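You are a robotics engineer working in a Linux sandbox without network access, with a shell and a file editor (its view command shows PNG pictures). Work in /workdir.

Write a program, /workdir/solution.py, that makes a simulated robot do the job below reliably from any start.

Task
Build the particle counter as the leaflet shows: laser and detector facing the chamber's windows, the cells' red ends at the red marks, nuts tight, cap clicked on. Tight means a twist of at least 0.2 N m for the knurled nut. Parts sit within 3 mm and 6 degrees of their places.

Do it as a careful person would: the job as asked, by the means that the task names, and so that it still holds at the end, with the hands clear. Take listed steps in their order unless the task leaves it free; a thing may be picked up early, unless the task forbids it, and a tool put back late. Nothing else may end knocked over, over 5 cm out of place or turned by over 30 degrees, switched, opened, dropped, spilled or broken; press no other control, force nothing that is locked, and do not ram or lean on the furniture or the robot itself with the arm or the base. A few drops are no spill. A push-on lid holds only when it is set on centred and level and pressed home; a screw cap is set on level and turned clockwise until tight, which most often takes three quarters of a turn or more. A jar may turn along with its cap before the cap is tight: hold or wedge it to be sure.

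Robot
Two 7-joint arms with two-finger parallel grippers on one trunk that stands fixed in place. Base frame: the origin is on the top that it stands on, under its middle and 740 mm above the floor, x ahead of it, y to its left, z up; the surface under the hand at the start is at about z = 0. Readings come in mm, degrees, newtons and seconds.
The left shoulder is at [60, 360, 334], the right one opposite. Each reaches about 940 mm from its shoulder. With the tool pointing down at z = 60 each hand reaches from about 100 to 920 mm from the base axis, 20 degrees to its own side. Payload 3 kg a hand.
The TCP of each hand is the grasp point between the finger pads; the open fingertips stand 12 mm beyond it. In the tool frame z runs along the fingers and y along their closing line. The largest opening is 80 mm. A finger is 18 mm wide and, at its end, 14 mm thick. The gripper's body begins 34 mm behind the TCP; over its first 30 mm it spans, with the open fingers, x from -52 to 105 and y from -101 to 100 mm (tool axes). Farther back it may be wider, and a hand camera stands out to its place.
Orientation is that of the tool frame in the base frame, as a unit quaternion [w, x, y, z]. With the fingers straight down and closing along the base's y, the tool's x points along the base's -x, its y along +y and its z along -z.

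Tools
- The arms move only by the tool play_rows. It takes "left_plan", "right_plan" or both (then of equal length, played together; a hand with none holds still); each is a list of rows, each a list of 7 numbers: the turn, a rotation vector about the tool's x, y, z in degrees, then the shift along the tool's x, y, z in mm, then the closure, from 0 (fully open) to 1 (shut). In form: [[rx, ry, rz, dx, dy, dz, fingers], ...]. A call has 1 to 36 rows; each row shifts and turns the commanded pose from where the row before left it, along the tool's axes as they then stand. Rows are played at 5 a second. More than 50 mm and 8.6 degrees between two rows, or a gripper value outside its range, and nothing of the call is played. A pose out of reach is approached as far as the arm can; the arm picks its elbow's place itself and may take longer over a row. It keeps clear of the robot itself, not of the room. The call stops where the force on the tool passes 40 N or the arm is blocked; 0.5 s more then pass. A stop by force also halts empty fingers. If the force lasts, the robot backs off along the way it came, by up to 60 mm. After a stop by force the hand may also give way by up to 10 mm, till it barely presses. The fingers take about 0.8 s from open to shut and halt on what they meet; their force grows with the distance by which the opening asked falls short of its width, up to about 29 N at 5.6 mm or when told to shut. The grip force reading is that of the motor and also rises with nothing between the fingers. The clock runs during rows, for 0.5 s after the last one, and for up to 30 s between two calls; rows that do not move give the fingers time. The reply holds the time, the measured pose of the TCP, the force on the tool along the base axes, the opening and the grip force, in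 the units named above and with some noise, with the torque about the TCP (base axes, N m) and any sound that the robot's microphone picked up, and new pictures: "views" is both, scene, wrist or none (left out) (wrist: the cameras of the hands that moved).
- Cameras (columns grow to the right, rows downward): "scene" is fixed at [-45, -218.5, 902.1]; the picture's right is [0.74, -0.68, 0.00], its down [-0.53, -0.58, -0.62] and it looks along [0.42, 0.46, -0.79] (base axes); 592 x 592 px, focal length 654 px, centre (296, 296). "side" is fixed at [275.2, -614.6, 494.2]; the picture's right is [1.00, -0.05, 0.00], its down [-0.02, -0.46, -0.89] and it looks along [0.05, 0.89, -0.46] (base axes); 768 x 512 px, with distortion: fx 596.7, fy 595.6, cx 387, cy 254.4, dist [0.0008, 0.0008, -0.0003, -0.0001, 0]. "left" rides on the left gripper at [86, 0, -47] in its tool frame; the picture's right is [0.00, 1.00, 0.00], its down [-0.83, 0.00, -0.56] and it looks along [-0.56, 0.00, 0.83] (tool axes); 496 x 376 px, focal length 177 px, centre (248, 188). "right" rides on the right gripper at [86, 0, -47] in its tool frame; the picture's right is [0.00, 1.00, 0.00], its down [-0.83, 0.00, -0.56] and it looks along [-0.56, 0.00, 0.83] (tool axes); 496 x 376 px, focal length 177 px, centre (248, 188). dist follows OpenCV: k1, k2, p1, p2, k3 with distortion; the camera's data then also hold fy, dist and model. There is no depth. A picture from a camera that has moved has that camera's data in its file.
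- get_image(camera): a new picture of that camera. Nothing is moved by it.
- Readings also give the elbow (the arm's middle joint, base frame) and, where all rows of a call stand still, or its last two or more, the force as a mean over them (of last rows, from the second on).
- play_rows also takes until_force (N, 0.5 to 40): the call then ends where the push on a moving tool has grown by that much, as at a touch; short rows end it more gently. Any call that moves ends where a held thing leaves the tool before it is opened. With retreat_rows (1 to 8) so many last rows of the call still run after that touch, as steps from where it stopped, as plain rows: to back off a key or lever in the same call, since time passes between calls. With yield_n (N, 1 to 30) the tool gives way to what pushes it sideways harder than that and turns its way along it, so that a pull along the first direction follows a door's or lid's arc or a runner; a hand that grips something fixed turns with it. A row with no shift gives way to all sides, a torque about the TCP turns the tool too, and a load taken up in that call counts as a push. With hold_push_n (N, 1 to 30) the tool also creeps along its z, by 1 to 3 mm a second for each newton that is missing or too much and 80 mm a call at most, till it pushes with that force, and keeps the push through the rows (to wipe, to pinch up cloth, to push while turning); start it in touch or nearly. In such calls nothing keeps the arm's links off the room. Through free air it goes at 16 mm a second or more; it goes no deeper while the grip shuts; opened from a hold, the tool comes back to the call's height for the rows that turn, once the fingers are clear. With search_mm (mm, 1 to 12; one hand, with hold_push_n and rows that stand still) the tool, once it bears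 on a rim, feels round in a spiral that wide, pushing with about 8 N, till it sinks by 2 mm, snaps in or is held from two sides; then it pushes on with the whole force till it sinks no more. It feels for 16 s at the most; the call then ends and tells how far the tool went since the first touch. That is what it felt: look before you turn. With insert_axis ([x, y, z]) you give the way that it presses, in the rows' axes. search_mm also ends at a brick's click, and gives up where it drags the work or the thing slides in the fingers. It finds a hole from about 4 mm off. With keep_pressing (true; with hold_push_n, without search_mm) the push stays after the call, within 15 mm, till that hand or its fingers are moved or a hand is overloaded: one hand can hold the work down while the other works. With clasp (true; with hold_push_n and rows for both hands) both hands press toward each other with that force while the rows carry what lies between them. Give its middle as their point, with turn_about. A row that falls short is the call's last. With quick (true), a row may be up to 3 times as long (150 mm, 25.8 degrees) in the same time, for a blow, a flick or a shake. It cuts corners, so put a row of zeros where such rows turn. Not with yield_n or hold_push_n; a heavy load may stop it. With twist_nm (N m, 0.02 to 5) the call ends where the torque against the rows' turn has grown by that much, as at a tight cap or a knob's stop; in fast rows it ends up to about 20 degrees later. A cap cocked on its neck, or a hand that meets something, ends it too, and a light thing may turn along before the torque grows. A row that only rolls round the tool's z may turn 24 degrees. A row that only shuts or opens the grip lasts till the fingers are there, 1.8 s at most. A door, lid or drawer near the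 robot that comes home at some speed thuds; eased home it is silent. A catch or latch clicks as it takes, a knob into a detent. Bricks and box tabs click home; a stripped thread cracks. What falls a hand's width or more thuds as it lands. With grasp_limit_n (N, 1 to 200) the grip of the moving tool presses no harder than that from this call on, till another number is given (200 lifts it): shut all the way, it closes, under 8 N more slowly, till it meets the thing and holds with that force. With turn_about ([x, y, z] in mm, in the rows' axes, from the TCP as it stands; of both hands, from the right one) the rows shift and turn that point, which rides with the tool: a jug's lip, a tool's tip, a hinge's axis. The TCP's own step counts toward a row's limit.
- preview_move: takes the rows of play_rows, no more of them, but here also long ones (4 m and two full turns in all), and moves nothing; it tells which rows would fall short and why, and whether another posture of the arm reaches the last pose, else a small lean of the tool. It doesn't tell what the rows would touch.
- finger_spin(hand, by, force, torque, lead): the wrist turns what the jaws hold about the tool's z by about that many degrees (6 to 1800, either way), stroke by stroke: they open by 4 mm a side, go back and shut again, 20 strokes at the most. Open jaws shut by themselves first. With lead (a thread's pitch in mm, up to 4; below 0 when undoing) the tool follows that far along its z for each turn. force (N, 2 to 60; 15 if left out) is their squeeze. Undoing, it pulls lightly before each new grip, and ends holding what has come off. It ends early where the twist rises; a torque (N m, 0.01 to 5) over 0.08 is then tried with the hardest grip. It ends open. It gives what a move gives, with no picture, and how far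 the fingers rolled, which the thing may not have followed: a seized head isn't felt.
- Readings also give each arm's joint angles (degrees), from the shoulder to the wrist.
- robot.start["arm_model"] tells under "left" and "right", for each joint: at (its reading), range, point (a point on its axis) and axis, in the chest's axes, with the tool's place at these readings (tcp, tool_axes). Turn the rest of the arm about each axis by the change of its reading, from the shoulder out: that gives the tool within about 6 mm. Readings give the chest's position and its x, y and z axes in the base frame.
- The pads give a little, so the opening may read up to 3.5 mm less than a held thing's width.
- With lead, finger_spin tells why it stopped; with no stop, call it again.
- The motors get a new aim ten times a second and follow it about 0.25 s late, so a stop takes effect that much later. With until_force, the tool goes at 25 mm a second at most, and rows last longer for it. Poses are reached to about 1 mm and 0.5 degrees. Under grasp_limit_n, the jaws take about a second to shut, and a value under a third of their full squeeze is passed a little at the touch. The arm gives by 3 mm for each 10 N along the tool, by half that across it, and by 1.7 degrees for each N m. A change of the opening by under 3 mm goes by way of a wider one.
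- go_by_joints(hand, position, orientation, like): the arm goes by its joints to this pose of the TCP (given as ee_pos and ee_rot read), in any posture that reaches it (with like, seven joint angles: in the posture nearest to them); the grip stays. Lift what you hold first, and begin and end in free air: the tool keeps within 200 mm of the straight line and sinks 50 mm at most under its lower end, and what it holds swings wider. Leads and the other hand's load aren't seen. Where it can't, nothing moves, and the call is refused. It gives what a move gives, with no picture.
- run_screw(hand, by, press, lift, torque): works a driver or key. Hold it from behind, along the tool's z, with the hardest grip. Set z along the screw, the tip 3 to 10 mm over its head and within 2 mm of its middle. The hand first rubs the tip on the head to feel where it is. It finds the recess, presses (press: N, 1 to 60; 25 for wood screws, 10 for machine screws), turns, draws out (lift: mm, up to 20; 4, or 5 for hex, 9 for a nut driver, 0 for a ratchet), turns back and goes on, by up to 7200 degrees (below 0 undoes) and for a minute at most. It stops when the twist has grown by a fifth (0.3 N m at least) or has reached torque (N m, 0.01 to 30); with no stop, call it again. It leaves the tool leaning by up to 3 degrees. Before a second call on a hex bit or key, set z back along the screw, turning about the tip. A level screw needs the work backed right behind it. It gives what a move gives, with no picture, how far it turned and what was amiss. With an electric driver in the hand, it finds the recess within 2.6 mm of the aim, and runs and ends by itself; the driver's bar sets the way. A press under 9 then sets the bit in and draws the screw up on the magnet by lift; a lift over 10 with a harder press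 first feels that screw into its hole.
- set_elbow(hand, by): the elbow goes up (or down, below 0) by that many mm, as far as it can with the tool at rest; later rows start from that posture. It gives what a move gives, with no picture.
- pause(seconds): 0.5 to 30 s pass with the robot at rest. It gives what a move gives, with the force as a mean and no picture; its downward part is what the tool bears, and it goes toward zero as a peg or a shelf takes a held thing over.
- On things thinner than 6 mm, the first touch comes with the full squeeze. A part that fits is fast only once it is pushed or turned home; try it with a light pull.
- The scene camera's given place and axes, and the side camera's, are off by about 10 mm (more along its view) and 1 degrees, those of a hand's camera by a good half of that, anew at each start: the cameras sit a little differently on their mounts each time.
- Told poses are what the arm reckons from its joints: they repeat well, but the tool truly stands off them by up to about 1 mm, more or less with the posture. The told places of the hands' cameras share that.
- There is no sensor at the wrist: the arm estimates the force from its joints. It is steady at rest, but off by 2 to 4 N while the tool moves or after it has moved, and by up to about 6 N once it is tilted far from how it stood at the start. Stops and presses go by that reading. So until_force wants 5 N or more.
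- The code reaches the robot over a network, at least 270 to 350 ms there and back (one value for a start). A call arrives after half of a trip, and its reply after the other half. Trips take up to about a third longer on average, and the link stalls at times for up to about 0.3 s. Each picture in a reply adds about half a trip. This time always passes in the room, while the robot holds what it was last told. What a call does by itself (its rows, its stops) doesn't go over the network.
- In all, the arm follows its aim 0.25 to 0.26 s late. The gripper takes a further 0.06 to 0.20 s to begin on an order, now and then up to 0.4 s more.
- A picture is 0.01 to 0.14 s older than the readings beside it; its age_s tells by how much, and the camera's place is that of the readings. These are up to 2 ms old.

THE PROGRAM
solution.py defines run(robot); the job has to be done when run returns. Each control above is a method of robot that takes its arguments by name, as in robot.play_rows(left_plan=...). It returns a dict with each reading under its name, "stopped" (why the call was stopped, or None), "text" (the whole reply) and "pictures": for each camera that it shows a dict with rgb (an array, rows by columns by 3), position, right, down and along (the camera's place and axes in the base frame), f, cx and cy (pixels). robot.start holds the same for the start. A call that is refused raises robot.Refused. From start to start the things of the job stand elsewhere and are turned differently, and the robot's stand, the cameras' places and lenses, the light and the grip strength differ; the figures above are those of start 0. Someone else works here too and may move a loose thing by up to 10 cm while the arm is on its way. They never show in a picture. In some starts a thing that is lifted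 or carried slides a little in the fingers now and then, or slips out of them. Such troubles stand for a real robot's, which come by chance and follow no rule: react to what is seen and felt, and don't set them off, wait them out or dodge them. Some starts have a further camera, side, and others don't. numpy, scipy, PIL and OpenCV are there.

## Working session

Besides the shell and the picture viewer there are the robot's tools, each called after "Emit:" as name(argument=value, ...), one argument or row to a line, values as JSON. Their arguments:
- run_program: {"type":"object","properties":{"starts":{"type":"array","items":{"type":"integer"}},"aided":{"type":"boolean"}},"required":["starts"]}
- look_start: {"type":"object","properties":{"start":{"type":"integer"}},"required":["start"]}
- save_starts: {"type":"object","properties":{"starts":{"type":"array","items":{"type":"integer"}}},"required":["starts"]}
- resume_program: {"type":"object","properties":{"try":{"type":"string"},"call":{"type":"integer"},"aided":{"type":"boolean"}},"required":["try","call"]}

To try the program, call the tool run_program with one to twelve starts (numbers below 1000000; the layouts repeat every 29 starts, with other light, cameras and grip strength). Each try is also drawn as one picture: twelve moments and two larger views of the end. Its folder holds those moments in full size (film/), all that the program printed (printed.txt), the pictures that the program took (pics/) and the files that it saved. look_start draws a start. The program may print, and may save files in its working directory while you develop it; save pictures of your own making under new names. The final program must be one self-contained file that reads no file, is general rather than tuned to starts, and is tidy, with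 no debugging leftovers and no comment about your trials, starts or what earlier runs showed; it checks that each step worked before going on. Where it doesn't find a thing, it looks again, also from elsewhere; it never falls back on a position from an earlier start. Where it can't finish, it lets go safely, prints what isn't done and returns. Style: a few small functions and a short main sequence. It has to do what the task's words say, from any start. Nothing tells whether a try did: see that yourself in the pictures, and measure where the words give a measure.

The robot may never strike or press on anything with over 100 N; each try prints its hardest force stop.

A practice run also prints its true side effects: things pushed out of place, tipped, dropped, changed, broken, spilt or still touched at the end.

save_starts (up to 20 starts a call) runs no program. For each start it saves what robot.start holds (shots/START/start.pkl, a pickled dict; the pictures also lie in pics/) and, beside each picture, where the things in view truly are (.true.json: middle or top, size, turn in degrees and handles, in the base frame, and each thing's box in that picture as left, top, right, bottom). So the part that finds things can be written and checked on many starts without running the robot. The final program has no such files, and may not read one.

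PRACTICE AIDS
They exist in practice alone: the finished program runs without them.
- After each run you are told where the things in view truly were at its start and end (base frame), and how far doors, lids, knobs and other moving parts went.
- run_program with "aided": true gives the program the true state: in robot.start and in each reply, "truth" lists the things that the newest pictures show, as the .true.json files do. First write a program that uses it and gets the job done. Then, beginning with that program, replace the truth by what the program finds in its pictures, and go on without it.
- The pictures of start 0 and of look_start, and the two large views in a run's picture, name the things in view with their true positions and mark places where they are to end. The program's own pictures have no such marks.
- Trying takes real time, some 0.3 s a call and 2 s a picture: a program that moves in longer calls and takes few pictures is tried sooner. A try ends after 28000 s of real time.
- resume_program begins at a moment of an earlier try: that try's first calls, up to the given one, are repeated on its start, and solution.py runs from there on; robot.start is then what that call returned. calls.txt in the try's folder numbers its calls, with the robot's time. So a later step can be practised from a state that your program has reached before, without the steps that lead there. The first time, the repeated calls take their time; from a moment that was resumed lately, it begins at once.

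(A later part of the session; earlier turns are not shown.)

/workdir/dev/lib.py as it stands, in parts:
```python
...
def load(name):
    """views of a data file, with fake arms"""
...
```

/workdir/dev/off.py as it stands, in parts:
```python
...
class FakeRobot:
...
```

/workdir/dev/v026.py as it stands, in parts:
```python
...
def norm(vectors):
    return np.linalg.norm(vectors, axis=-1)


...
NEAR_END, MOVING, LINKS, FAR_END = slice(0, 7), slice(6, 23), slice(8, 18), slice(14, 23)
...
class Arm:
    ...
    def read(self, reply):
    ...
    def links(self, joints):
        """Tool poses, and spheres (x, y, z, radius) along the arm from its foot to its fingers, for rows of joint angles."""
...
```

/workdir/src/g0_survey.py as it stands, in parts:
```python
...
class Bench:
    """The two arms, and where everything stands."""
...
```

Emit:
run_program(
  starts=[29,30,31,32,33,34,35,36],
  aided=true,
)

```text
start 29: the program ran to its end; ended at 220 s after 132 calls; force stops 0; side effects: none; picture: runs/027_start29/film.png
truly, at the start (base frame, mm): focusing lens middle [341.0, 579.0, 31.0], turned -82.0 degrees; aperture plate middle [349.0, 526.0, 31.0], turned -82.0 degrees; shaping lens middle [356.0, 472.0, 31.0], turned -82.0 degrees; beam stop middle [337.0, 606.0, 31.0], turned -82.0 degrees; collecting lens middle [352.0, 499.0, 31.0], turned -82.0 degrees; detector plate middle [345.0, 553.0, 31.0], turned -82.0 degrees; laser module middle [488.0, 589.0, 18.0], turned 145.0 degrees; scattering chamber middle [125.0, 551.0, 23.0], turned 26.0 degrees; sheath sleeve middle [500.0, 674.0, 12.0], turned -43.0 degrees; sample jet middle [341.0, 254.0, 28.0], turned -42.0 degrees; exhaust capsule middle [488.0, 243.0, 28.0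], turned 124.0 degrees; air pump middle [567.0, -57.0, 22.0], turned -84.0 degrees; battery cell middle [275.0, 57.0, 9.0], turned 161.0 degrees; battery cell middle [294.0, -32.0, 16.0], turned 105.0 degrees; spacer sleeve middle [204.0, 249.0, 7.0], turned -121.0 degrees; spacer sleeve middle [430.0, 451.0, 7.0], turned 162.0 degrees
truly, at the end (base frame, mm): focusing lens middle [341.0, 579.0, 31.0], turned -82.0 degrees; aperture plate middle [349.0, 526.0, 31.0], turned -82.0 degrees; shaping lens middle [356.0, 472.0, 31.0], turned -82.0 degrees; collecting lens middle [352.0, 499.0, 31.0], turned -82.0 degrees; detector plate middle [345.0, 553.0, 31.0], turned -82.0 degrees; laser module middle [488.0, 589.0, 18.0], turned 145.0 degrees; scattering chamber middle [125.0, 551.0, 23.0], turned 26.0 degrees; sheath sleeve middle [500.0, 674.0, 12.0], turned -43.0 degrees; sample jet middle [341.0, 254.0, 28.0], turned -42.0 degrees; exhaust capsule middle [488.0, 243.0, 28.0], turned 124.0 degrees; air pump middle [567.0, -57.0, 22.0], turned -84.0 degrees; battery cell middle [275.0, 57.0, 9.0], turned 161.0 degrees; battery cell middle [294.0, -32.0, 16.0], turned 105.0 degrees; spacer sleeve middle [204.0, 249.0, 7.0], turned -121.0 degrees; spacer sleeve middle [430.0, 451.0, 7.0], turned 162.0 degrees; display board middle [454.0, -103.0, 7.0], turned -119.0 degrees
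23 {'scattering chamber': [23, 24, 25], 'sample jet': [26, 27, 28]}
real 147 s, cpu 9 s

start 30: the program ran to its end; ended at 193 s after 130 calls; force stops 0; side effects: none; picture: runs/027_start30/film.png
truly, at the start (base frame, mm): focusing lens middle [357.0, 592.0, 31.0], turned -100.0 degrees; aperture plate middle [348.0, 539.0, 31.0], turned -100.0 degrees; shaping lens middle [338.0, 486.0, 31.0], turned -100.0 degrees; beam stop middle [362.0, 619.0, 31.0], turned -100.0 degrees; collecting lens middle [343.0, 512.0, 31.0], turned -100.0 degrees; detector plate middle [352.0, 565.0, 31.0], turned -100.0 degrees; laser module middle [147.0, 553.0, 18.0], turned 123.0 degrees; scattering chamber middle [263.0, 698.0, 23.0], turned -64.0 degrees; sheath sleeve middle [495.0, 518.0, 12.0], turned -45.0 degrees; sample jet middle [367.0, 132.0, 28.0], turned -106.0 degrees; exhaust capsule middle [197.0, 256.0, 28.0], turned -104.0 degrees; air pump middle [537.0, -17.0, 22.0], turned 116.0 degrees; battery cell middle [113.0, 116.0, 9.0], turned 90.0 degrees; battery cell middle [361.0, 36.0, 9.0], turned -156.0 degrees; spacer sleeve middle [428.0, 30.0, 7.0], turned 14.0 degrees; spacer sleeve middle [463.0, 95.0, 7.0], turned 55.0 degrees
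truly, at the end (base frame, mm): focusing lens middle [357.0, 592.0, 31.0], turned -100.0 degrees; aperture plate middle [348.0, 539.0, 31.0], turned -100.0 degrees; shaping lens middle [338.0, 486.0, 31.0], turned -100.0 degrees; beam stop middle [362.0, 619.0, 31.0], turned -100.0 degrees; collecting lens middle [343.0, 512.0, 31.0], turned -100.0 degrees; detector plate middle [352.0, 565.0, 31.0], turned -100.0 degrees; laser module middle [147.0, 553.0, 18.0], turned 123.0 degrees; scattering chamber middle [263.0, 698.0, 23.0], turned -64.0 degrees; sheath sleeve middle [495.0, 518.0, 12.0], turned -45.0 degrees; sample jet middle [367.0, 132.0, 28.0], turned -106.0 degrees; exhaust capsule middle [197.0, 256.0, 28.0], turned -104.0 degrees; air pump middle [537.0, -17.0, 22.0], turned 116.0 degrees; battery cell middle [113.0, 116.0, 9.0], turned 90.0 degrees; battery cell middle [361.0, 36.0, 9.0], turned -156.0 degrees; spacer sleeve middle [428.0, 30.0, 7.0], turned 14.0 degrees; spacer sleeve middle [463.0, 95.0, 7.0], turned 55.0 degrees
23 {'scattering chamber': [23, 24], 'sample jet': [25, 26, 27]}
real 132 s, cpu 9 s

start 31: the program ran to its end; ended at 169 s after 73 calls; force stops 0; side effects: none; picture: runs/027_start31/film.png
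truly, at the start (base frame, mm): focusing lens middle [398.0, 377.0, 31.0], turned -97.0 degrees; aperture plate middle [391.0, 324.0, 31.0], turned -97.0 degrees; shaping lens middle [384.0, 270.0, 31.0], turned -97.0 degrees; beam stop middle [401.0, 404.0, 31.0], turned -97.0 degrees; collecting lens middle [387.0, 297.0, 31.0], turned -97.0 degrees; detector plate middle [394.0, 351.0, 31.0], turned -97.0 degrees; laser module middle [221.0, 240.0, 18.0], turned -33.0 degrees; scattering chamber middle [221.0, 366.0, 23.0], turned -19.0 degrees; sheath sleeve middle [477.0, 259.0, 12.0], turned -52.0 degrees; sample jet middle [276.0, 372.0, 20.0], turned 120.0 degrees; exhaust capsule middle [355.0, 14.0, 36.0], turned -179.0 degrees; air pump middle [413.0, -177.0, 22.0], turned -67.0 degrees; battery cell middle [275.0, -328.0, 9.0], turned 144.0 degrees; battery cell middle [372.0, -239.0, 9.0], turned 32.0 degrees; spacer sleeve middle [490.0, -31.0, 7.0], turned -139.0 degrees; spacer sleeve middle [276.0, -129.0, 7.0], turned -57.0 degrees
truly, at the end (base frame, mm): focusing lens middle [398.0, 377.0, 31.0], turned -97.0 degrees; aperture plate middle [391.0, 324.0, 31.0], turned -97.0 degrees; shaping lens middle [384.0, 270.0, 31.0], turned -97.0 degrees; beam stop middle [401.0, 404.0, 31.0], turned -97.0 degrees; collecting lens middle [387.0, 297.0, 31.0], turned -97.0 degrees; detector plate middle [394.0, 351.0, 31.0], turned -97.0 degrees; laser module middle [221.0, 240.0, 18.0], turned -33.0 degrees; scattering chamber middle [221.0, 366.0, 23.0], turned -19.0 degrees; sheath sleeve middle [477.0, 259.0, 12.0], turned -52.0 degrees; sample jet middle [276.0, 372.0, 20.0], turned 120.0 degrees; exhaust capsule middle [355.0, 14.0, 36.0],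 turned -179.0 degrees; air pump middle [413.0, -177.0, 22.0], turned -67.0 degrees; battery cell middle [275.0, -328.0, 9.0], turned 144.0 degrees; battery cell middle [372.0, -239.0, 9.0], turned 32.0 degrees; spacer sleeve middle [490.0, -31.0, 7.0], turned -139.0 degrees; spacer sleeve middle [276.0, -129.0, 7.0], turned -57.0 degrees
25 {'scattering chamber': [25, 26], 'sample jet': [27, 28, 29], 'exhaust capsule': [30, 31, 32]}
real 115 s, cpu 8 s

start 32: the program ran to its end; ended at 178 s after 97 calls; force stops 0; side effects: none; picture: runs/027_start32/film.png
truly, at the start (base frame, mm): focusing lens middle [362.0, 697.0, 31.0], turned -85.0 degrees; aperture plate middle [366.0, 643.0, 31.0], turned -85.0 degrees; shaping lens middle [370.0, 589.0, 31.0], turned -85.0 degrees; beam stop middle [360.0, 724.0, 31.0], turned -85.0 degrees; collecting lens middle [368.0, 616.0, 31.0], turned -85.0 degrees; detector plate middle [364.0, 670.0, 31.0], turned -85.0 degrees; laser module middle [242.0, 545.0, 18.0], turned 123.0 degrees; scattering chamber middle [227.0, 670.0, 23.0], turned 12.0 degrees; sheath sleeve middle [468.0, 704.0, 12.0], turned 81.0 degrees; sample jet middle [301.0, 162.0, 20.0], turned -88.0 degrees; exhaust capsule middle [95.0, 545.0, 28.0], turned 131.0 degrees; air pump middle [341.0, 112.0, 22.0], turned 44.0 degrees; battery cell middle [113.0, 20.0, 9.0], turned 109.0 degrees; battery cell middle [320.0, 30.0, 9.0], turned 88.0 degrees; spacer sleeve middle [163.0, 56.0, 7.0], turned 149.0 degrees; spacer sleeve middle [263.0, 359.0, 7.0], turned -141.0 degrees
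truly, at the end (base frame, mm): focusing lens middle [362.0, 697.0, 31.0], turned -85.0 degrees; aperture plate middle [366.0, 643.0, 31.0], turned -85.0 degrees; shaping lens middle [370.0, 589.0, 31.0], turned -85.0 degrees; beam stop middle [360.0, 724.0, 31.0], turned -85.0 degrees; collecting lens middle [368.0, 616.0, 31.0], turned -85.0 degrees; detector plate middle [364.0, 670.0, 31.0], turned -85.0 degrees; laser module middle [242.0, 545.0, 18.0], turned 123.0 degrees; scattering chamber middle [227.0, 670.0, 23.0], turned 12.0 degrees; sheath sleeve middle [468.0, 704.0, 12.0], turned 81.0 degrees; sample jet middle [301.0, 162.0, 20.0], turned -88.0 degrees; exhaust capsule middle [95.0, 545.0, 28.0], turned 131.0 degrees; air pump middle [341.0, 112.0, 22.0], turned 44.0 degrees; battery cell middle [113.0, 20.0, 9.0], turned 109.0 degrees; battery cell middle [320.0, 30.0, 9.0], turned 88.0 degrees; spacer sleeve middle [163.0, 56.0, 7.0], turned 149.0 degrees; spacer sleeve middle [263.0, 359.0, 7.0], turned -141.0 degrees
25 {'scattering chamber': [25, 26, 27], 'sample jet': [28, 29, 30]}
real 131 s, cpu 8 s

start 33: the program ran to its end; ended at 179 s after 92 calls; force stops 0; side effects: none; picture: runs/027_start33/film.png
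truly, at the start (base frame, mm): focusing lens middle [339.0, 689.0, 31.0], turned -88.0 degrees; aperture plate middle [341.0, 635.0, 31.0], turned -88.0 degrees; shaping lens middle [342.0, 581.0, 31.0], turned -88.0 degrees; beam stop middle [339.0, 716.0, 31.0], turned -88.0 degrees; collecting lens middle [342.0, 608.0, 31.0], turned -88.0 degrees; detector plate middle [340.0, 662.0, 31.0], turned -88.0 degrees; laser module middle [215.0, 558.0, 18.0], turned 171.0 degrees; scattering chamber middle [172.0, 638.0, 23.0], turned -149.0 degrees; sheath sleeve middle [525.0, 682.0, 12.0], turned -139.0 degrees; sample jet middle [334.0, 369.0, 28.0], turned 5.0 degrees; exhaust capsule middle [278.0, 568.0, 28.0], turned -156.0 degrees; air pump middle [536.0, 49.0, 22.0], turned -50.0 degrees; battery cell middle [81.0, 169.0, 9.0], turned -105.0 degrees; battery cell middle [314.0, 49.0, 9.0], turned 71.0 degrees; spacer sleeve middle [158.0, 433.0, 7.0], turned -63.0 degrees; spacer sleeve middle [212.0, 165.0, 7.0], turned -22.0 degrees
truly, at the end (base frame, mm): focusing lens middle [339.0, 689.0, 31.0], turned -88.0 degrees; aperture plate middle [341.0, 635.0, 31.0], turned -88.0 degrees; shaping lens middle [342.0, 581.0, 31.0], turned -88.0 degrees; beam stop middle [339.0, 716.0, 31.0], turned -88.0 degrees; collecting lens middle [342.0, 608.0, 31.0], turned -88.0 degrees; detector plate middle [340.0, 662.0, 31.0], turned -88.0 degrees; laser module middle [215.0, 558.0, 18.0], turned 171.0 degrees; scattering chamber middle [172.0, 638.0, 23.0], turned -149.0 degrees; sheath sleeve middle [525.0, 682.0, 12.0], turned -139.0 degrees; sample jet middle [334.0, 369.0, 28.0], turned 5.0 degrees; exhaust capsule middle [278.0, 568.0, 28.0], turned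 -156.0 degrees; air pump middle [536.0, 49.0, 22.0], turned -50.0 degrees; battery cell middle [81.0, 169.0, 9.0], turned -105.0 degrees; battery cell middle [314.0, 49.0, 9.0], turned 71.0 degrees; spacer sleeve middle [158.0, 433.0, 7.0], turned -63.0 degrees; spacer sleeve middle [212.0, 165.0, 7.0], turned -22.0 degrees
25 {'scattering chamber': [25, 26, 27], 'sample jet': [28, 29, 30]}
real 131 s, cpu 9 s

start 34: the program ran to its end; ended at 160 s after 73 calls; force stops 0; side effects: none; picture: runs/027_start34/film.png
truly, at the start (base frame, mm): focusing lens middle [280.0, 305.0, 31.0], turned -99.0 degrees; aperture plate middle [272.0, 252.0, 31.0], turned -99.0 degrees; shaping lens middle [264.0, 198.0, 31.0], turned -99.0 degrees; beam stop middle [284.0, 332.0, 31.0], turned -99.0 degrees; collecting lens middle [268.0, 225.0, 31.0], turned -99.0 degrees; detector plate middle [276.0, 278.0, 31.0], turned -99.0 degrees; laser module middle [201.0, 376.0, 18.0], turned 93.0 degrees; scattering chamber middle [436.0, 321.0, 23.0], turned -98.0 degrees; sheath sleeve middle [445.0, 102.0, 12.0], turned -107.0 degrees; sample jet middle [462.0, 260.0, 20.0], turned 110.0 degrees; exhaust capsule middle [442.0, -36.0, 28.0], turned -47.0 degrees; air pump middle [391.0, -272.0, 22.0], turned -171.0 degrees; battery cell middle [109.0, -205.0, 9.0], turned -166.0 degrees; battery cell middle [228.0, -300.0, 16.0], turned 86.0 degrees; spacer sleeve middle [138.0, -64.0, 7.0], turned 167.0 degrees; spacer sleeve middle [92.0, 139.0, 7.0], turned -135.0 degrees
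truly, at the end (base frame, mm): focusing lens middle [280.0, 305.0, 31.0], turned -99.0 degrees; aperture plate middle [272.0, 252.0, 31.0], turned -99.0 degrees; shaping lens middle [264.0, 198.0, 31.0], turned -99.0 degrees; beam stop middle [284.0, 332.0, 31.0], turned -99.0 degrees; collecting lens middle [268.0, 225.0, 31.0], turned -99.0 degrees; detector plate middle [276.0, 278.0, 31.0], turned -99.0 degrees; laser module middle [201.0, 376.0, 18.0], turned 93.0 degrees; scattering chamber middle [436.0, 321.0, 23.0], turned -98.0 degrees; sheath sleeve middle [445.0, 102.0, 12.0], turned -107.0 degrees; sample jet middle [462.0, 260.0, 20.0], turned 110.0 degrees; exhaust capsule middle [442.0, -36.0, 28.0], turned -47.0 degrees; air pump middle [391.0, -272.0, 22.0], turned -171.0 degrees; battery cell middle [109.0, -205.0, 9.0], turned -166.0 degrees; battery cell middle [228.0, -300.0, 16.0], turned 86.0 degrees; spacer sleeve middle [138.0, -64.0, 7.0], turned 167.0 degrees; spacer sleeve middle [92.0, 139.0, 7.0], turned -135.0 degrees
25 {'scattering chamber': [25, 26, 27], 'sample jet': [28, 29, 30]}
real 116 s, cpu 7 s

start 35: the program ran to its end; ended at 172 s after 75 calls; force stops 0; side effects: none; picture: runs/027_start35/film.png
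truly, at the start (base frame, mm): focusing lens middle [398.0, 315.0, 31.0], turned -89.0 degrees; aperture plate middle [399.0, 261.0, 31.0], turned -89.0 degrees; shaping lens middle [400.0, 207.0, 31.0], turned -89.0 degrees; beam stop middle [398.0, 342.0, 31.0], turned -89.0 degrees; collecting lens middle [400.0, 234.0, 31.0], turned -89.0 degrees; detector plate middle [399.0, 288.0, 31.0], turned -89.0 degrees; laser module middle [435.0, 147.0, 18.0], turned -172.0 degrees; scattering chamber middle [259.0, 263.0, 23.0], turned -163.0 degrees; sheath sleeve middle [185.0, 279.0, 12.0], turned -123.0 degrees; sample jet middle [277.0, -222.0, 20.0], turned 143.0 degrees; exhaust capsule middle [376.0, -13.0, 36.0], turned -77.0 degrees; air pump middle [367.0, -424.0, 22.0], turned 117.0 degrees; battery cell middle [188.0, -269.0, 9.0], turned 82.0 degrees; battery cell middle [277.0, -273.0, 9.0], turned -167.0 degrees; spacer sleeve middle [157.0, -117.0, 7.0], turned 14.0 degrees; spacer sleeve middle [459.0, -318.0, 7.0], turned -147.0 degrees
truly, at the end (base frame, mm): focusing lens middle [398.0, 315.0, 31.0], turned -89.0 degrees; aperture plate middle [399.0, 261.0, 31.0], turned -89.0 degrees; shaping lens middle [400.0, 207.0, 31.0], turned -89.0 degrees; beam stop middle [398.0, 342.0, 31.0], turned -89.0 degrees; collecting lens middle [400.0, 234.0, 31.0], turned -89.0 degrees; detector plate middle [399.0, 288.0, 31.0], turned -89.0 degrees; laser module middle [435.0, 147.0, 18.0], turned -172.0 degrees; scattering chamber middle [259.0, 263.0, 23.0], turned -163.0 degrees; sheath sleeve middle [185.0, 279.0, 12.0], turned -123.0 degrees; sample jet middle [277.0, -222.0, 20.0], turned 143.0 degrees; exhaust capsule middle [376.0, -13.0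, 36.0], turned -77.0 degrees; air pump middle [367.0, -424.0, 22.0], turned 117.0 degrees; battery cell middle [188.0, -269.0, 9.0], turned 82.0 degrees; battery cell middle [277.0, -273.0, 9.0], turned -167.0 degrees; spacer sleeve middle [157.0, -117.0, 7.0], turned 14.0 degrees; spacer sleeve middle [459.0, -318.0, 7.0], turned -147.0 degrees
25 {'scattering chamber': [25, 26, 27], 'sample jet': [28, 29, 30], 'exhaust capsule': [31, 32, 33]}
real 121 s, cpu 9 s

start 36: the program ran to its end; ended at 161 s after 70 calls; force stops 0; side effects: none; picture: runs/027_start36/film.png
truly, at the start (base frame, mm): focusing lens middle [355.0, 480.0, 31.0], turned -90.0 degrees; aperture plate middle [355.0, 426.0, 31.0], turned -90.0 degrees; shaping lens middle [355.0, 372.0, 31.0], turned -90.0 degrees; beam stop middle [355.0, 507.0, 31.0], turned -90.0 degrees; collecting lens middle [355.0, 399.0, 31.0], turned -90.0 degrees; detector plate middle [355.0, 453.0, 31.0], turned -90.0 degrees; laser module middle [389.0, 622.0, 18.0], turned -43.0 degrees; scattering chamber middle [565.0, 494.0, 23.0], turned 51.0 degrees; sheath sleeve middle [282.0, 351.0, 12.0], turned -148.0 degrees; sample jet middle [338.0, 24.0, 28.0], turned -127.0 degrees; exhaust capsule middle [221.0, 436.0, 28.0], turned 47.0 degrees; air pump middle [135.0, -69.0, 22.0], turned -117.0 degrees; battery cell middle [159.0, -172.0, 9.0], turned -96.0 degrees; battery cell middle [255.0, -229.0, 9.0], turned -125.0 degrees; spacer sleeve middle [140.0, 192.0, 7.0], turned 147.0 degrees; spacer sleeve middle [172.0, 329.0, 7.0], turned -75.0 degrees
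truly, at the end (base frame, mm): focusing lens middle [355.0, 480.0, 31.0], turned -90.0 degrees; aperture plate middle [355.0, 426.0, 31.0], turned -90.0 degrees; shaping lens middle [355.0, 372.0, 31.0], turned -90.0 degrees; beam stop middle [355.0, 507.0, 31.0], turned -90.0 degrees; collecting lens middle [355.0, 399.0, 31.0], turned -90.0 degrees; detector plate middle [355.0, 453.0, 31.0], turned -90.0 degrees; laser module middle [389.0, 622.0, 18.0], turned -43.0 degrees; scattering chamber middle [565.0, 494.0, 23.0], turned 51.0 degrees; sheath sleeve middle [282.0, 351.0, 12.0], turned -148.0 degrees; sample jet middle [338.0, 24.0, 28.0], turned -127.0 degrees; exhaust capsule middle [221.0, 436.0, 28.0], turned 47.0 degrees; air pump middle [135.0, -69.0, 22.0], turned -117.0 degrees; battery cell middle [159.0, -172.0, 9.0], turned -96.0 degrees; battery cell middle [255.0, -229.0, 9.0], turned -125.0 degrees; spacer sleeve middle [140.0, 192.0, 7.0], turned 147.0 degrees; spacer sleeve middle [172.0, 329.0, 7.0], turned -75.0 degrees
25 {'scattering chamber': [25, 26, 27], 'sample jet': [28, 29, 30]}
real 113 s, cpu 7 s
```

```bash
cd /workdir; for s in 29 30 31 32 33 34; do echo $s $(grep -c . runs/027_start$s/swings.txt) $(grep -c refused runs/027_start$s/swings.txt); done; awk '{printf "%s [%d %d %d %d %d %d %d] -> [%d %d %d %d %d %d %d] %s\n",$1,$2,$3,$4,$5,$6,$7,$8,$9,$10,$11,$12,$13,$14,$15,$23}' runs/027_start30/swings.txt | sed -n '1,75p'
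```

```text
29 103 41
30 102 41
31 40 0
32 66 19
33 61 14
34 42 0
right [38 10 4 117 -1 52 43] -> [0 -30 0 90 0 120 0] ok
left [-19 -26 0 142 0 64 -19] -> [17 -21 4 139 7 76 19] ok
left [17 -21 4 139 7 76 18] -> [0 -30 0 90 0 120 0] ok
right [0 -30 0 90 0 119 0] -> [17 -21 4 139 7 76 19] ok
right [16 -21 5 139 7 76 18] -> [50 19 9 118 -4 42 63] ok
right [49 19 10 118 -4 42 63] -> [64 51 4 64 -3 64 69] ok
right [63 51 6 64 -5 64 69] -> [56 40 8 97 -8 43 -11] ok
right [56 39 8 97 -7 43 -10] -> [59 39 5 97 -4 43 67] ok
right [60 39 4 97 -3 43 66] -> [40 43 26 96 -25 46 -181] ok
right [39 44 28 96 -27 47 -179] -> [37 39 31 96 -25 51 -181] ok
right [37 39 31 96 -25 51 -181] -> [68 43 -3 82 -13 90 -21] ok
right [66 43 -1 82 -14 90 -20] -> [54 40 10 97 -10 43 -95] ok
right [52 40 13 96 -12 44 -93] -> [23 11 8 125 10 60 25] ok
right [25 11 6 124 11 60 24] -> [34 -12 7 154 -8 55 -23] ok
right [34 -12 7 154 -8 56 -23] -> [78 -23 -4 165 -18 54 -33] ok
right [76 -23 -2 165 -17 54 -33] -> [59 8 22 131 -31 48 -61] ok
right [60 8 21 131 -30 48 -61] -> [61 2 13 137 2 60 3] ok
right [55 2 18 137 2 60 3] -> [0 -30 0 90 0 120 0] ok
left [0 -30 0 90 0 119 0] -> [46 -56 -69 169 -63 60 35] ok
left [44 -52 -67 169 -60 56 33] -> [33 -14 2 163 1 31 35] ok
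left [32 -14 3 163 1 31 35] -> [19 -8 5 132 0 55 25] ok
left [21 -7 4 132 0 55 25] -> [-80 52 99 139 -58 67 -25] ok
left [-81 51 99 139 -56 66 -25] -> [-87 55 86 164 -83 56 -7] refused
left [-81 51 99 139 -56 66 -25] -> [-84 53 92 151 -70 61 -16] ok
left [-84 54 92 151 -70 62 -15] -> [-87 55 86 164 -83 56 -7] refused
left [-84 54 92 151 -70 62 -15] -> [-87 55 86 164 -83 56 -7] refused
left [-84 54 92 151 -70 62 -15] -> [-79 49 86 150 -69 53 -17] ok
left [-79 47 86 150 -68 52 -17] -> [-87 55 86 164 -83 56 -7] refused
left [-79 47 86 150 -68 52 -17] -> [-87 55 86 164 -83 56 13] refused
left [-79 47 86 150 -68 52 -17] -> [-83 51 86 157 -75 54 -2] ok
left [-83 49 86 157 -74 52 -2] -> [-87 55 86 164 -83 56 13] refused
left [-83 49 86 157 -74 52 -2] -> [-87 55 86 164 -83 56 13] refused
left [-83 49 86 157 -74 52 -2] -> [-79 49 86 150 -69 53 3] ok
left [-79 47 86 150 -68 52 2] -> [-87 55 86 164 -83 56 13] refused
left [-79 47 86 150 -68 52 2] -> [-87 55 86 164 -83 56 -27] refused
left [-79 47 86 150 -68 52 2] -> [-83 51 86 157 -75 54 -12] ok
left [-83 49 86 157 -74 52 -13] -> [-87 55 86 164 -83 56 -27] refused
left [-83 49 86 157 -74 52 -13] -> [-87 55 86 164 -83 56 -27] refused
left [-83 49 86 157 -74 52 -13] -> [-79 49 86 150 -69 53 -37] ok
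left [-79 50 86 150 -70 55 -36] -> [-87 55 86 164 -83 56 -27] refused
left [-79 50 86 150 -70 55 -36] -> [-87 55 86 164 -83 56 73] refused
left [-79 50 86 150 -70 55 -36] -> [-83 53 86 157 -76 55 18] ok
left [-83 51 86 157 -75 53 17] -> [-87 55 86 164 -83 56 73] refused
left [-83 51 86 157 -75 53 17] -> [-85 53 86 160 -79 54 45] ok
left [-85 50 86 161 -78 52 45] -> [-87 55 86 164 -83 56 73] refused
left [-85 50 86 161 -78 52 45] -> [-87 55 86 164 -83 56 73] refused
left [-85 50 86 161 -78 52 45] -> [-86 53 86 162 -80 54 59] refused
left [-85 50 86 161 -78 52 45] -> [-79 49 86 150 -69 53 63] ok
left [-79 47 86 150 -68 52 62] -> [-87 55 86 164 -83 56 73] refused
left [-79 47 86 150 -68 52 62] -> [-87 55 86 164 -83 56 53] refused
left [-79 47 86 150 -68 52 62] -> [-79 49 86 150 -69 53 43] ok
left [-79 47 86 150 -68 52 42] -> [-87 55 86 164 -83 56 53] refused
left [-79 47 86 150 -68 52 42] -> [-87 55 86 164 -83 56 53] refused
left [-79 47 86 150 -68 52 42] -> [-79 49 86 150 -69 53 43] ok
left [-79 47 86 150 -68 52 42] -> [-87 55 86 164 -83 56 53] refused
left [-79 47 86 150 -68 52 42] -> [-87 44 87 164 -77 45 91] refused
left [-79 47 86 150 -68 52 42] -> [-83 45 86 157 -72 48 66] ok
left [-83 43 87 158 -71 46 66] -> [-87 44 87 164 -77 45 91] refused
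left [-83 43 87 158 -71 46 66] -> [-85 43 87 161 -74 46 78] refused
left [-83 43 87 158 -71 46 66] -> [-87 44 87 164 -77 45 91] refused
left [-83 43 87 158 -71 46 66] -> [-85 43 87 161 -74 46 78] refused
left [-83 43 87 158 -71 46 66] -> [-79 39 85 151 -62 45 79] ok
left [-79 39 85 151 -62 45 79] -> [-87 44 87 164 -77 45 91] refused
left [-79 39 85 151 -62 45 79] -> [-69 -7 88 156 18 24 83] ok
left [-68 -7 87 156 17 24 83] -> [-44 -13 77 169 43 18 71] ok
left [-42 -12 74 169 41 18 72] -> [19 -3 -2 159 -37 57 -23] ok
left [19 -3 -2 159 -37 57 -23] -> [0 -34 20 148 -21 87 -51] ok
left [0 -34 19 148 -21 87 -51] -> [-81 50 99 139 -56 66 -111] ok
left [-81 50 99 139 -56 66 -111] -> [-87 48 86 164 -79 49 -93] refused
left [-81 50 99 139 -56 66 -111] -> [-84 49 92 151 -68 58 -102] ok
left [-84 49 93 152 -68 57 -102] -> [-87 48 86 164 -79 49 -93] refused
left [-84 49 93 152 -68 57 -102] -> [-87 48 86 164 -79 49 -93] refused
left [-84 49 93 152 -68 57 -102] -> [-79 41 86 151 -64 46 -105] ok
left [-79 40 86 151 -63 46 -105] -> [-87 48 86 164 -79 49 -93] refused
left [-79 40 86 151 -63 46 -105] -> [-87 48 86 164 -79 49 -113] refused
```

```bash
cd /workdir && cat > dev/t25.py <<'E'
exec(open('/workdir/dev/off.py').read())
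st=pickle.load(open('/workdir/shots/0/start.pkl','rb')); b=Bench(FakeRobot(st)); A={a.side:a for a in b.arms}
ok=[];bad=[]
for f in glob.glob('/workdir/runs/0[12]*/swings.txt'):
    for l in open(f):
        w=l.split(); q=np.float64(w[1:22]).reshape(3,7)
        (bad if w[22]=='refused' else ok).append((w[0],q,f.split('/')[-2]))
def own(side,q):
    S=A[side].links(q)[1]; d=norm(S[:,FAR_END,None,:3]-S[:,None,NEAR_END,:3])-S[:,FAR_END,None,3]-S[:,None,NEAR_END,3]; d=d.min(0); i,j=np.unravel_index(d.argmin(),d.shape); return d.min(),i+14,j
if __name__=='__main__':
    seen=[]
    for side,q,f in bad:
        if any(np.abs(q[1,:6]-s).max()<4 for s in seen): continue
        seen.append(q[1,:6]); g=own(side,q[1]); gl=own(side,np.linspace(q[0],q[1],30))
        print(f[4:],side[0],q[1].round().astype(int),'goal %.0f %d %d'%g,'line %.0f %d %d'%gl,'move %.0f'%np.abs(q[1]-q[0])[:6].max())
    print(len(ok),len(bad))
E
python dev/t25.py | cut -c1-120
```

```text
start30 l [-88  56  86 164 -83  56  -7] goal 54 15 5 line 54 15 5 move 26
start30 l [-87  44  87 165 -77  45  91] goal 52 15 5 line 52 15 5 move 14
start30 l [-87  49  87 164 -80  50 -93] goal 52 15 5 line 52 15 5 move 25
start6 r [ 46  42  33 109 -16  28 -51] goal 351 15 6 line 218 14 4 move 40
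start6 r [ 36  50  45 102 -27  42 -75] goal 365 14 6 line 325 15 6 move 26
start6 r [ 46  46  37 101 -37  46 -49] goal 362 14 6 line 362 14 6 move 18
start21 l [ 69 -48 -91 168 -80  48  53] goal 31 15 4 line 31 15 4 move 75
start21 l [ 66 -38 -86 165 -88  38  54] goal 45 15 4 line 45 15 4 move 11
start21 l [ 53 -42 -68 165 -84  40  43] goal 56 15 4 line 56 15 4 move 14
start21 l [ 64 -42 -90 168 -77  44  47] goal 30 15 4 line 30 15 4 move 18
start9 r [ 58  12  24 164 146 -21   7] goal -8 20 2 line -8 20 2 move 146
start9 r [  42   11   29  161  145  -25 -184] goal 9 19 2 line 9 19 2 move 16
start9 l [  51   36   28  117   -2   30 -175] goal 327 15 6 line 327 15 6 move 89
start9 l [ 64  33  16 116  12  31  -5] goal 328 15 6 line 328 15 6 move 16
start9 r [  72   15  -38  163 -147  -24 -107] goal -12 20 2 line -12 20 2 move 147
start9 r [  71   13  -38  161 -140  -20   29] goal 3 19 2 line 3 19 2 move 7
start29 l [-93  56  99 162 -70  61 -89] goal 65 15 5 line 65 15 5 move 14
start18 l [  58   62  -74  150 -146  -29   75] goal 53 20 2 line 49 21 4 move 108
start18 l [  0 -30   0  90   0 120   0] goal 328 21 6 line 193 14 4 move 94
start15 l [ -44   21   86  165 -147   -3  -97] goal -3 16 5 line -3 16 5 move 16
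start15 l [ 92   9  -8 150   4  21  97] goal 210 14 4 line 210 14 4 move 8
start15 l [  62   46   17   86    1   57 -123] goal 406 15 6 line 406 15 6 move 3
start15 l [  61   17  -19  163  134  -21 -192] goal 2 20 2 line 2 20 2 move 15
start15 l [ -15  -11   70  166 -149  -19  -34] goal -9 16 5 line -9 16 5 move 7
start15 l [  54   62   33   66  -34   61 -187] goal 438 15 6 line 438 15 6 move 4
start15 l [  58   31   20  115    6   41 -112] goal 334 15 6 line 324 15 6 move 4
start15 l [ -21   26   14  156 -154  -31 -171] goal -17 19 2 line -17 19 2 move 48
start15 l [ -10   19   18  161  147  -28 -169] goal -16 20 2 line -16 20 2 move 24
start15 l [-43   5  82 169 152 -12 -91] goal -17 16 5 line -17 16 5 move 5
start15 l [49 53 32 91 16 34 89] goal 397 15 6 line 397 15 6 move 2
start15 l [  68   60   10   59   -3   76 -156] goal 447 15 6 line 447 15 6 move 3
start15 l [  75   41    1   99  -13   26 -149] goal 375 15 6 line 375 15 6 move 4
start15 l [102  68 -83 170  79 111 -17] goal -26 14 4 line -26 14 4 move 7
start15 l [   2   10   70  162  147  -17 -142] goal 18 21 2 line 18 21 2 move 4
start15 l [  11   22  -41  161 -152  -31  -29] goal 9 22 0 line 9 22 0 move 49
start15 l [  65    8   19  151   17   32 -145] goal 196 15 5 line 196 15 5 move 7
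start15 l [ 37  55  48 109  32  -2  91] goal 343 14 6 line 343 14 6 move 3
start15 l [ 61  42  18 101   1  29 -53] goal 371 15 6 line 371 15 6 move 2
start15 l [ 56  36  21 102  -1  35 -53] goal 370 15 6 line 370 15 6 move 5
start15 l [ 67  42  11 100  30  29  93] goal 369 14 6 line 369 14 6 move 3
start15 l [  40   42   34  112 -146   30  -46] goal 331 16 6 line 327 16 6 move 3
start15 l [   0  -18   63  167 -142  -26  101] goal -0 16 5 line -0 16 5 move 21
start15 l [  26    9   60  161   36   10 -101] goal 89 14 5 line 89 14 5 move 3
start15 l [  55   40   22  102   12   50 -121] goal 369 15 6 line 363 15 6 move 2
start15 l [-86  17  82 167 -46  65   5] goal 42 20 2 line 42 20 2 move 5
start15 l [62 42 13 90 -1 72 20] goal 398 15 6 line 394 15 6 move 4
start15 l [ 62  36  15 102   0  87  13] goal 357 21 6 line 211 14 5 move 58
start15 l [ 58  32  21 112   8  72  24] goal 341 15 6 line 310 15 6 move 15
start15 r [-47  74  90 168 -87  75 -59] goal -23 14 4 line -23 14 4 move 9
start15 r [ -84  -11   79  165 -147  -20   24] goal -7 16 4 line -7 16 4 move 6
start15 r [  -2  -10   89  166 -145  -17   84] goal -14 16 4 line -14 16 4 move 9
start15 r [ -25   -9   88  166 -148  -17  -36] goal -13 16 4 line -13 16 4 move 6
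start15 r [-67  84  80 163 -65  98  64] goal 12 14 4 line 12 14 4 move 8
start15 r [-85  84  68 164 -61 107  63] goal 1 22 0 line 1 22 0 move 6
start15 r [ -36   76   85  164  -70   92 -129] goal 3 14 4 line 3 14 4 move 10
start15 r [ 62  35  15 126  -6 -14 -11] goal 298 15 6 line 292 15 6 move 6
start15 r [-92  17  29 162 150 -31  13] goal -13 20 2 line -13 20 2 move 25
start15 r [ -92   -9   81  168 -148  -15  -54] goal -28 16 4 line -28 16 4 move 4
start15 r [ 42  16  26 164 148 -30  11] goal -22 20 2 line -22 20 2 move 26
start15 r [ -4   7  88 168 150 -14  -9] goal -19 16 4 line -19 16 4 move 4
start15 r [  26    7   28  165  144  -24 -189] goal -16 19 2 line -16 19 2 move 21
start15 r [ -65  -10   80  167 -148  -17  -50] goal -21 16 4 line -21 16 4 move 6
start15 r [ -86   58   90  165  -76   94 -174] goal -5 14 4 line -5 14 4 move 8
start15 r [  82   -8  -84  168  149  -15 -175] goal -21 16 5 line -21 16 5 move 12
start15 r [ 40  88  83  57 -71 117  24] goal 428 21 6 line 426 21 6 move 10
start15 r [ 92  -8 -84 168 149 -14 -11] goal -24 16 5 line -24 16 5 move 8
start15 r [-76  66  73 158 -57 115  38] goal 15 19 2 line 15 19 2 move 3
start15 r [-24  76  81 163 -72 114  30] goal 10 14 4 line 10 14 4 move 7
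start15 r [ -27  -12   79  165 -145  -20  -93] goal -8 16 4 line -8 16 4 move 12
start15 r [ -20   85 -105  160   47  113  -53] goal -1 21 5 line -1 21 5 move 26
start15 r [-60  77  80 163 -75 115  28] goal 7 14 4 line 7 14 4 move 7
start15 r [56 52 19 78 10 89 33] goal 421 15 6 line 416 15 6 move 3
start15 r [ 13  50  64 144 -74  10  -9] goal 123 14 4 line 123 14 4 move 83
start15 r [ -52   21   92  168 -150   -2   85] goal -27 16 4 line -27 16 4 move 128
start15 r [  42   46   30  115  -41   -4 -182] goal 318 14 6 line 314 14 6 move 7
start15 r [  29   60   55   98  -28   57 -101] goal 377 14 6 line 372 14 6 move 3
start15 r [ 21  53  60 131   9   8  89] goal 251 15 4 line 226 15 4 move 4
start15 r [ 66  33  12 123  -5   0 -11] goal 307 15 6 line 300 15 6 move 6
start15 r [  25   66   54  102  -63   17 -188] goal 347 14 6 line 347 14 6 move 4
start15 r [  70    7  -92  168 -150  -14  -93] goal -17 16 5 line -17 16 5 move 4
start19 l [-22  16  68 151 146 -27  71] goal 92 16 5 line 92 16 5 move 247
start19 l [ -1  15  26 154  22 -18  29] goal 159 14 3 line 112 20 2 move 123
start19 l [ 10  14   5 156 -39 -14   8] goal 163 15 3 line 112 20 2 move 62
start19 l [  37  -55    0  164    0   71 -149] goal 128 20 4 line 112 20 2 move 101
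start19 l [ 28 -21  -8 161 -50  31 -81] goal 155 15 4 line 112 20 2 move 50
start19 l [ 24  -3 -12 159 -76  11 -47] goal 156 15 4 line 112 20 2 move 25
start19 l [  76  -30  -54  152  -31   51 -139] goal 145 15 4 line 112 20 2 move 70
start19 l [ 48  -8 -35 155 -66  21 -76] goal 150 15 4 line 112 20 2 move 35
start19 l [-41  58  89 165 -72  94  14] goal 51 15 5 line 51 15 5 move 10
start19 l [  69   65   12   52    5   84 -142] goal 453 15 6 line 453 15 6 move 3
start19 l [ 84  17 -27 161 144 -22 -20] goal -2 19 2 line -2 19 2 move 8
start19 l [  2 -67  97 170  71 105 -29] goal -14 14 5 line -14 14 5 move 10
start19 l [-101  -11   87  164 -146  -19   38] goal 3 20 2 line 3 20 2 move 4
start19 l [-37  82  76 162 -64 120  45] goal 15 21 3 line 15 21 3 move 4
start19 l [ 75 -30   0  90   0 120 -80] goal 308 20 6 line 308 20 6 move 83
start19 l [ 71   1   5 101  -5  78 -90] goal 371 15 6 line 341 15 6 move 42
start19 l [ 89  84 -75 164  68 124 -43] goal 3 19 2 line 3 19 2 move 8
start19 l [  73   16  -47  163 -148  -25  -27] goal 24 20 2 line 24 20 2 move 50
start19 l [  27   53   60  122 -116   37   91] goal 295 15 5 line 274 15 5 move 4
start19 l [ 68  32   7 119 -10  14   3] goal 318 15 6 line 313 15 6 move 4
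start19 l [ 67  50  11  81 -11  50  63] goal 416 15 6 line 416 15 6 move 1
start19 l [ 68  66   8  50   3 108  14] goal 433 21 6 line 429 21 6 move 5
start19 l [  63   43   10  118  -18  -25 -181] goal 321 15 6 line 321 15 6 move 7
start19 l [ -65   -9   84  167 -146  -16  -13] goal -15 16 5 line -15 16 5 move 4
start19 l [ 80 -12 -76 165 146 -21  72] goal -4 16 4 line -4 16 4 move 14
start19 l [  59   33   17  108    4   61 -151] goal 352 15 6 line 343 15 6 move 3
start19 l [  73   27    8  146  -16  -26 -182] goal 211 15 2 line 187 15 3 move 5
start19 l [  27   18   23  160  151  -31 -169] goal -1 20 2 line -1 20 2 move 30
start19 l [ 76  25 -21 161 140 -26  -7] goal -15 19 2 line -15 19 2 move 6
start19 r [-75  61  87 165 -79 106   7] goal -5 14 4 line -5 14 4 move 9
start19 r [-44  85  77 163 -70 128  39] goal 9 19 2 line 9 19 2 move 8
start19 r [  -4    8   79  166  149  -15 -121] goal 0 16 4 line 0 16 4 move 4
start19 r [  56   29   21  121 -130   22  -45] goal 295 14 6 line 288 16 6 move 3
start19 r [-133    7   70  166  151  -13 -149] goal -10 21 2 line -10 21 2 move 4
start19 r [ -24   -8  100  167 -145  -14 -155] goal -11 16 4 line -11 16 4 move 4
start19 r [  6   6  63 166 154 -12  97] goal -9 19 2 line -9 19 2 move 4
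start19 r [  69    9  -85  164 -149  -18   56] goal -0 19 2 line -0 19 2 move 4
start19 r [-22  76 -78 170  89 128 -13] goal -10 20 2 line -10 20 2 move 11
start19 r [ -37   -9   99  166 -144  -15   31] goal -11 19 2 line -11 19 2 move 5
start19 r [-24 -76 -93 171 -75  77 -95] goal -18 14 5 line -18 14 5 move 37
start19 r [ -4 -67 -85 169 -64  65 -81] goal -2 14 5 line -2 14 5 move 9
start19 r [-25 -88 -83 170 -68  90 -93] goal -12 14 5 line -12 14 5 move 16
start19 r [-13 -71 -92 167 -61  72 -97] goal 7 14 5 line 7 14 5 move 33
start19 r [143 -64 -90 169 -69  61 -79] goal -8 14 5 line -8 14 5 move 146
start19 r [123 -54 -70 168 -74  51 -59] goal 2 14 5 line 2 14 5 move 20
start19 r [-87  80  82 166 -65  98  56] goal -3 14 4 line -3 14 4 move 7
start19 r [-76  86  76 169 -58  83  87] goal -16 14 4 line -16 14 4 move 13
start19 r [-79  79  80 166 -59  88  70] goal -1 14 4 line -1 14 4 move 7
start19 r [-78  87  87 170 -47  86  89] goal -10 14 4 line -10 14 4 move 15
start19 r [-80  80  86 166 -54  89  71] goal 1 14 4 line 1 14 4 move 8
start19 r [-94  82  73 164 -62  94  69] goal 11 14 4 line 11 14 4 move 8
start19 r [ -48   68   58  166 -151   22 -134] goal 5 16 4 line 5 16 4 move 5
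start19 r [ -45   18   76  167 -148  -13   53] goal -20 16 4 line -20 16 4 move 128
start19 r [ 101   24  -81  162 -146  -16   56] goal 5 19 2 line 5 19 2 move 4
start19 r [ -77   75   88  164  -76  109 -161] goal 0 14 4 line 0 14 4 move 9
start19 r [-70  76  81 165 -72 102  40] goal -2 14 4 line -2 14 4 move 7
start19 r [ 96  71 -78 165  80 121 -19] goal 6 20 2 line 6 20 2 move 8
start19 r [ -26  -51  -82  169  -59   75 -151] goal 5 14 5 line 5 14 5 move 105
start19 r [  90  -45  -76  172  -58   60 -149] goal -1 14 5 line -1 14 5 move 77
start19 r [  66  -59  -92  168  -56   64 -107] goal 4 14 5 line 4 14 5 move 23
start23 l [ -30   81   98  163  -67  106 -151] goal 60 15 5 line 54 22 2 move 108
start23 l [ -41   84   94  170  -75  107 -155] goal 21 15 5 line 21 15 5 move 18
start33 l [ 63 -31 -82 163 -96  30  55] goal 59 15 4 line 59 15 4 move 19
start16 l [ 28 -36  66 166  58  54  27] goal 32 14 5 line 32 14 5 move 60
start32 l [ 58 -41 -77 166 -80  41  48] goal 42 15 4 line 42 15 4 move 14
start32 l [ 55 -56 -77 169 -70  59  43] goal 28 15 4 line 28 15 4 move 26
start32 l [ 51 -46 -70 167 -75  46  43] goal 43 15 4 line 43 15 4 move 13
start25 l [ 24  12  27 155  51   5  89] goal 126 14 3 line 126 14 3 move 99
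start25 l [ 40  37  28 111   2  28 -12] goal 344 15 6 line 344 15 6 move 49
start11 l [-115   86  101  168  -78   88   53] goal 33 15 5 line 33 15 5 move 116
start11 l [-107   76   94  163  -72   88   49] goal 59 15 5 line 59 15 5 move 10
start11 l [-108   80   99  163  -70   94   60] goal 61 15 5 line 61 15 5 move 8
start11 l [-113   88  111  165  -69   93   73] goal 51 15 5 line 51 15 5 move 15
start11 l [  21  -25   -1  160    6   59 -163] goal 161 14 4 line 27 18 2 move 147
start11 l [-50  -5  29 162  79  16 -67] goal 79 14 5 line 27 18 2 move 74
start11 l [-86   5  44 162 116  -5 -19] goal 53 14 5 line 27 18 2 move 37
start11 l [  18  -19   -1  139    4   75 -165] goal 253 15 6 line 27 18 2 move 149
start11 l [-52  -2  29 151  78  24 -68] goal 134 14 5 line 27 18 2 move 74
start11 l [-87   7  44 157 116  -2 -19] goal 81 14 5 line 27 18 2 move 37
start11 l [ -14  -48  -32  172  -16   66 -139] goal 65 15 4 line 27 18 2 move 169
start11 l [-68 -16  14 168  68  20 -55] goal 75 14 5 line 27 18 2 move 85
start11 l [-95  -1  36 165 111  -4 -13] goal 44 14 5 line 27 18 2 move 42
start11 l [ -33  -85  -30  170  -23  107 -151] goal 7 20 4 line 5 20 4 move 176
start11 l [-77 -35  14 166  65  40 -61] goal 81 14 5 line 27 18 2 move 88
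start11 l [-100  -10   36  165  109    7  -16] goal 46 14 5 line 27 18 2 move 44
start11 l [ 38 -39 -18 159 -24  47  37] goal 150 15 4 line 27 18 2 move 177
start11 l [-42 -12  20 161  65  10  33] goal 103 14 5 line 27 18 2 move 88
start13 l [  58   48   22   86  -21   50 -103] goal 405 15 6 line 405 15 6 move 2
start13 l [ 69  38   9 104  -9  39 -29] goal 362 15 6 line 358 15 6 move 3
start13 l [ -74  -10   74  166 -148  -18  -72] goal -10 16 5 line -10 16 5 move 7
start13 l [ -68   19  116  170 -152    2  -69] goal -16 16 5 line -16 16 5 move 136
start13 l [-11  14  64 165 -84  34 -35] goal 62 15 5 line 62 15 5 move 68
start13 l [ -25   15   77  167 -100   26  -44] goal 45 15 5 line 45 15 5 move 51
start13 l [ -3  13  58 165 -75  38 -31] goal 72 15 5 line 69 20 2 move 26
start13 l [  44   64   39   83  -43   15 -186] goal 410 15 6 line 410 15 6 move 4
start13 l [  58   28   21  120    7   39 -114] goal 318 15 6 line 307 15 6 move 4
start13 l [ 61  36  18 112   1  24 -47] goal 342 15 6 line 337 15 6 move 4
start13 l [  44   47   36   97  -35   48 -186] goal 380 15 6 line 378 15 6 move 4
start13 l [-25  13  29 163 146 -23   9] goal -3 19 2 line -3 19 2 move 21
start13 l [ -32   -9   83  167 -148  -16  -53] goal -16 16 5 line -16 16 5 move 5
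start13 l [ 93  31 -17 116  15  35  92] goal 330 15 6 line 322 15 6 move 4
start13 l [ 63  14  22 142 -13  25 -72] goal 239 15 5 line 239 15 5 move 4
start13 l [-14   7  84 166 152 -14  74] goal -6 16 5 line -6 16 5 move 3
start13 l [ 66  43  11  91 -10  47 -49] goal 395 15 6 line 395 15 6 move 4
start13 l [  66   33   11  110  -10   38 -129] goal 347 15 6 line 342 15 6 move 2
start13 l [-39  43  82 165 -55  82  25] goal 41 21 3 line 41 21 3 move 6
start13 l [-45 -44  98 170  59  81 -27] goal -4 14 5 line -4 14 5 move 6
start13 l [  30   44   52  122 -114   32  -80] goal 299 16 5 line 280 16 5 move 5
start13 l [ -78  -10   85  166 -146  -17   57] goal -11 16 5 line -11 16 5 move 6
start13 l [72 45  3 91 34 37 92] goal 390 14 6 line 390 14 6 move 3
start13 l [-46  41  97 167 -70  44 -81] goal 36 15 5 line 36 15 5 move 91
start13 l [-34  38  88 162 -78  40 -76] goal 64 15 5 line 64 15 5 move 12
start13 l [64 50 15 87 38 28 93] goal 397 14 6 line 397 14 6 move 3
start13 l [103  18 -18 147 -13 -10  21] goal 218 15 4 line 218 15 4 move 36
start13 l [ 87   2   0 145  -6   8  14] goal 230 15 6 line 230 15 6 move 18
start13 l [ 62  -2  17 128  44  56  75] goal 274 14 6 line 248 15 5 move 42
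start13 l [ 53   9  26 129  35  46  77] goal 275 14 6 line 275 14 6 move 11
start13 r [ 34  62  54  87 -56  60  55] goal 389 14 6 line 389 14 6 move 2
start13 r [  78   10  -78  162 -149  -18   58] goal 5 19 2 line 5 19 2 move 4
start13 r [ 84 -60 -87 168 -63  62 -99] goal -0 14 5 line -0 14 5 move 83
start13 r [  80  -24  -82  164 -105   21  -21] goal 16 14 5 line 16 14 5 move 42
start13 r [ 82 -33 -83 165 -95  31 -41] goal 8 14 5 line 8 14 5 move 31
start13 r [  80  -20  -82  163 -110   16  -12] goal 22 14 5 line 22 14 5 move 16
start13 r [  54  -56  -83  170  -63   66 -127] goal -5 14 5 line -5 14 5 move 97
start13 r [ -16   16   30  164 -143  -22   19] goal -12 19 2 line -12 19 2 move 5
start13 r [  -3   34   75  138  -48   10 -183] goal 161 14 4 line 161 14 4 move 88
start13 r [118 -62 -89 170 -69  56 -65] goal -10 14 5 line -10 14 5 move 219
start13 r [  23   79   64   90  -68   30 -195] goal 378 14 6 line 378 14 6 move 3
start13 r [ 30 -10 -86 165 146 -18  36] goal -2 16 5 line -2 16 5 move 6
start13 r [ -24   40   33  166 -149  -27 -171] goal -37 20 2 line -37 20 2 move 54
start13 r [ -29   33   40  166 -148  -26 -152] goal -17 20 2 line -17 20 2 move 7
start13 r [  25   85 -102  164   40  116  -59] goal -28 21 5 line -28 21 5 move 24
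start13 r [ 23  82 -90 164  51 109 -56] goal 11 21 5 line 11 21 5 move 12
start13 r [-92  89  73 166 -62  93  81] goal -3 14 4 line -3 14 4 move 14
start13 r [ 34  40  43 118  12  41  65] goal 322 15 6 line 311 15 6 move 4
start13 r [  69   46    4   99  -12   11 -172] goal 377 15 6 line 377 15 6 move 6
start13 r [ 34  73  64  75 -65  71  22] goal 413 14 6 line 413 14 6 move 6
start13 r [-28  82  78 164 -72 115  39] goal 4 14 4 line 4 14 4 move 4
start13 r [  21   11   28  162  144  -25 -183] goal 2 19 2 line 2 19 2 move 25
start13 r [142 -58 -89 165 -63  60 -97] goal 15 14 5 line 15 14 5 move 205
start13 r [ -20  -10   80  166 -148  -17    9] goal -17 16 4 line -17 16 4 move 6
start13 r [ 121  -55  -88  171  -54   64 -117] goal -2 14 5 line -2 14 5 move 128
start13 r [ 40  56  39  98 -10  13 -49] goal 379 15 6 line 379 15 6 move 3
start13 r [ -49  -11   85  166 -145  -18  -35] goal -10 16 4 line -10 16 4 move 11
start13 r [-54  90  87 164 -80 112  30] goal -2 14 4 line -2 14 4 move 10
2996 583
```

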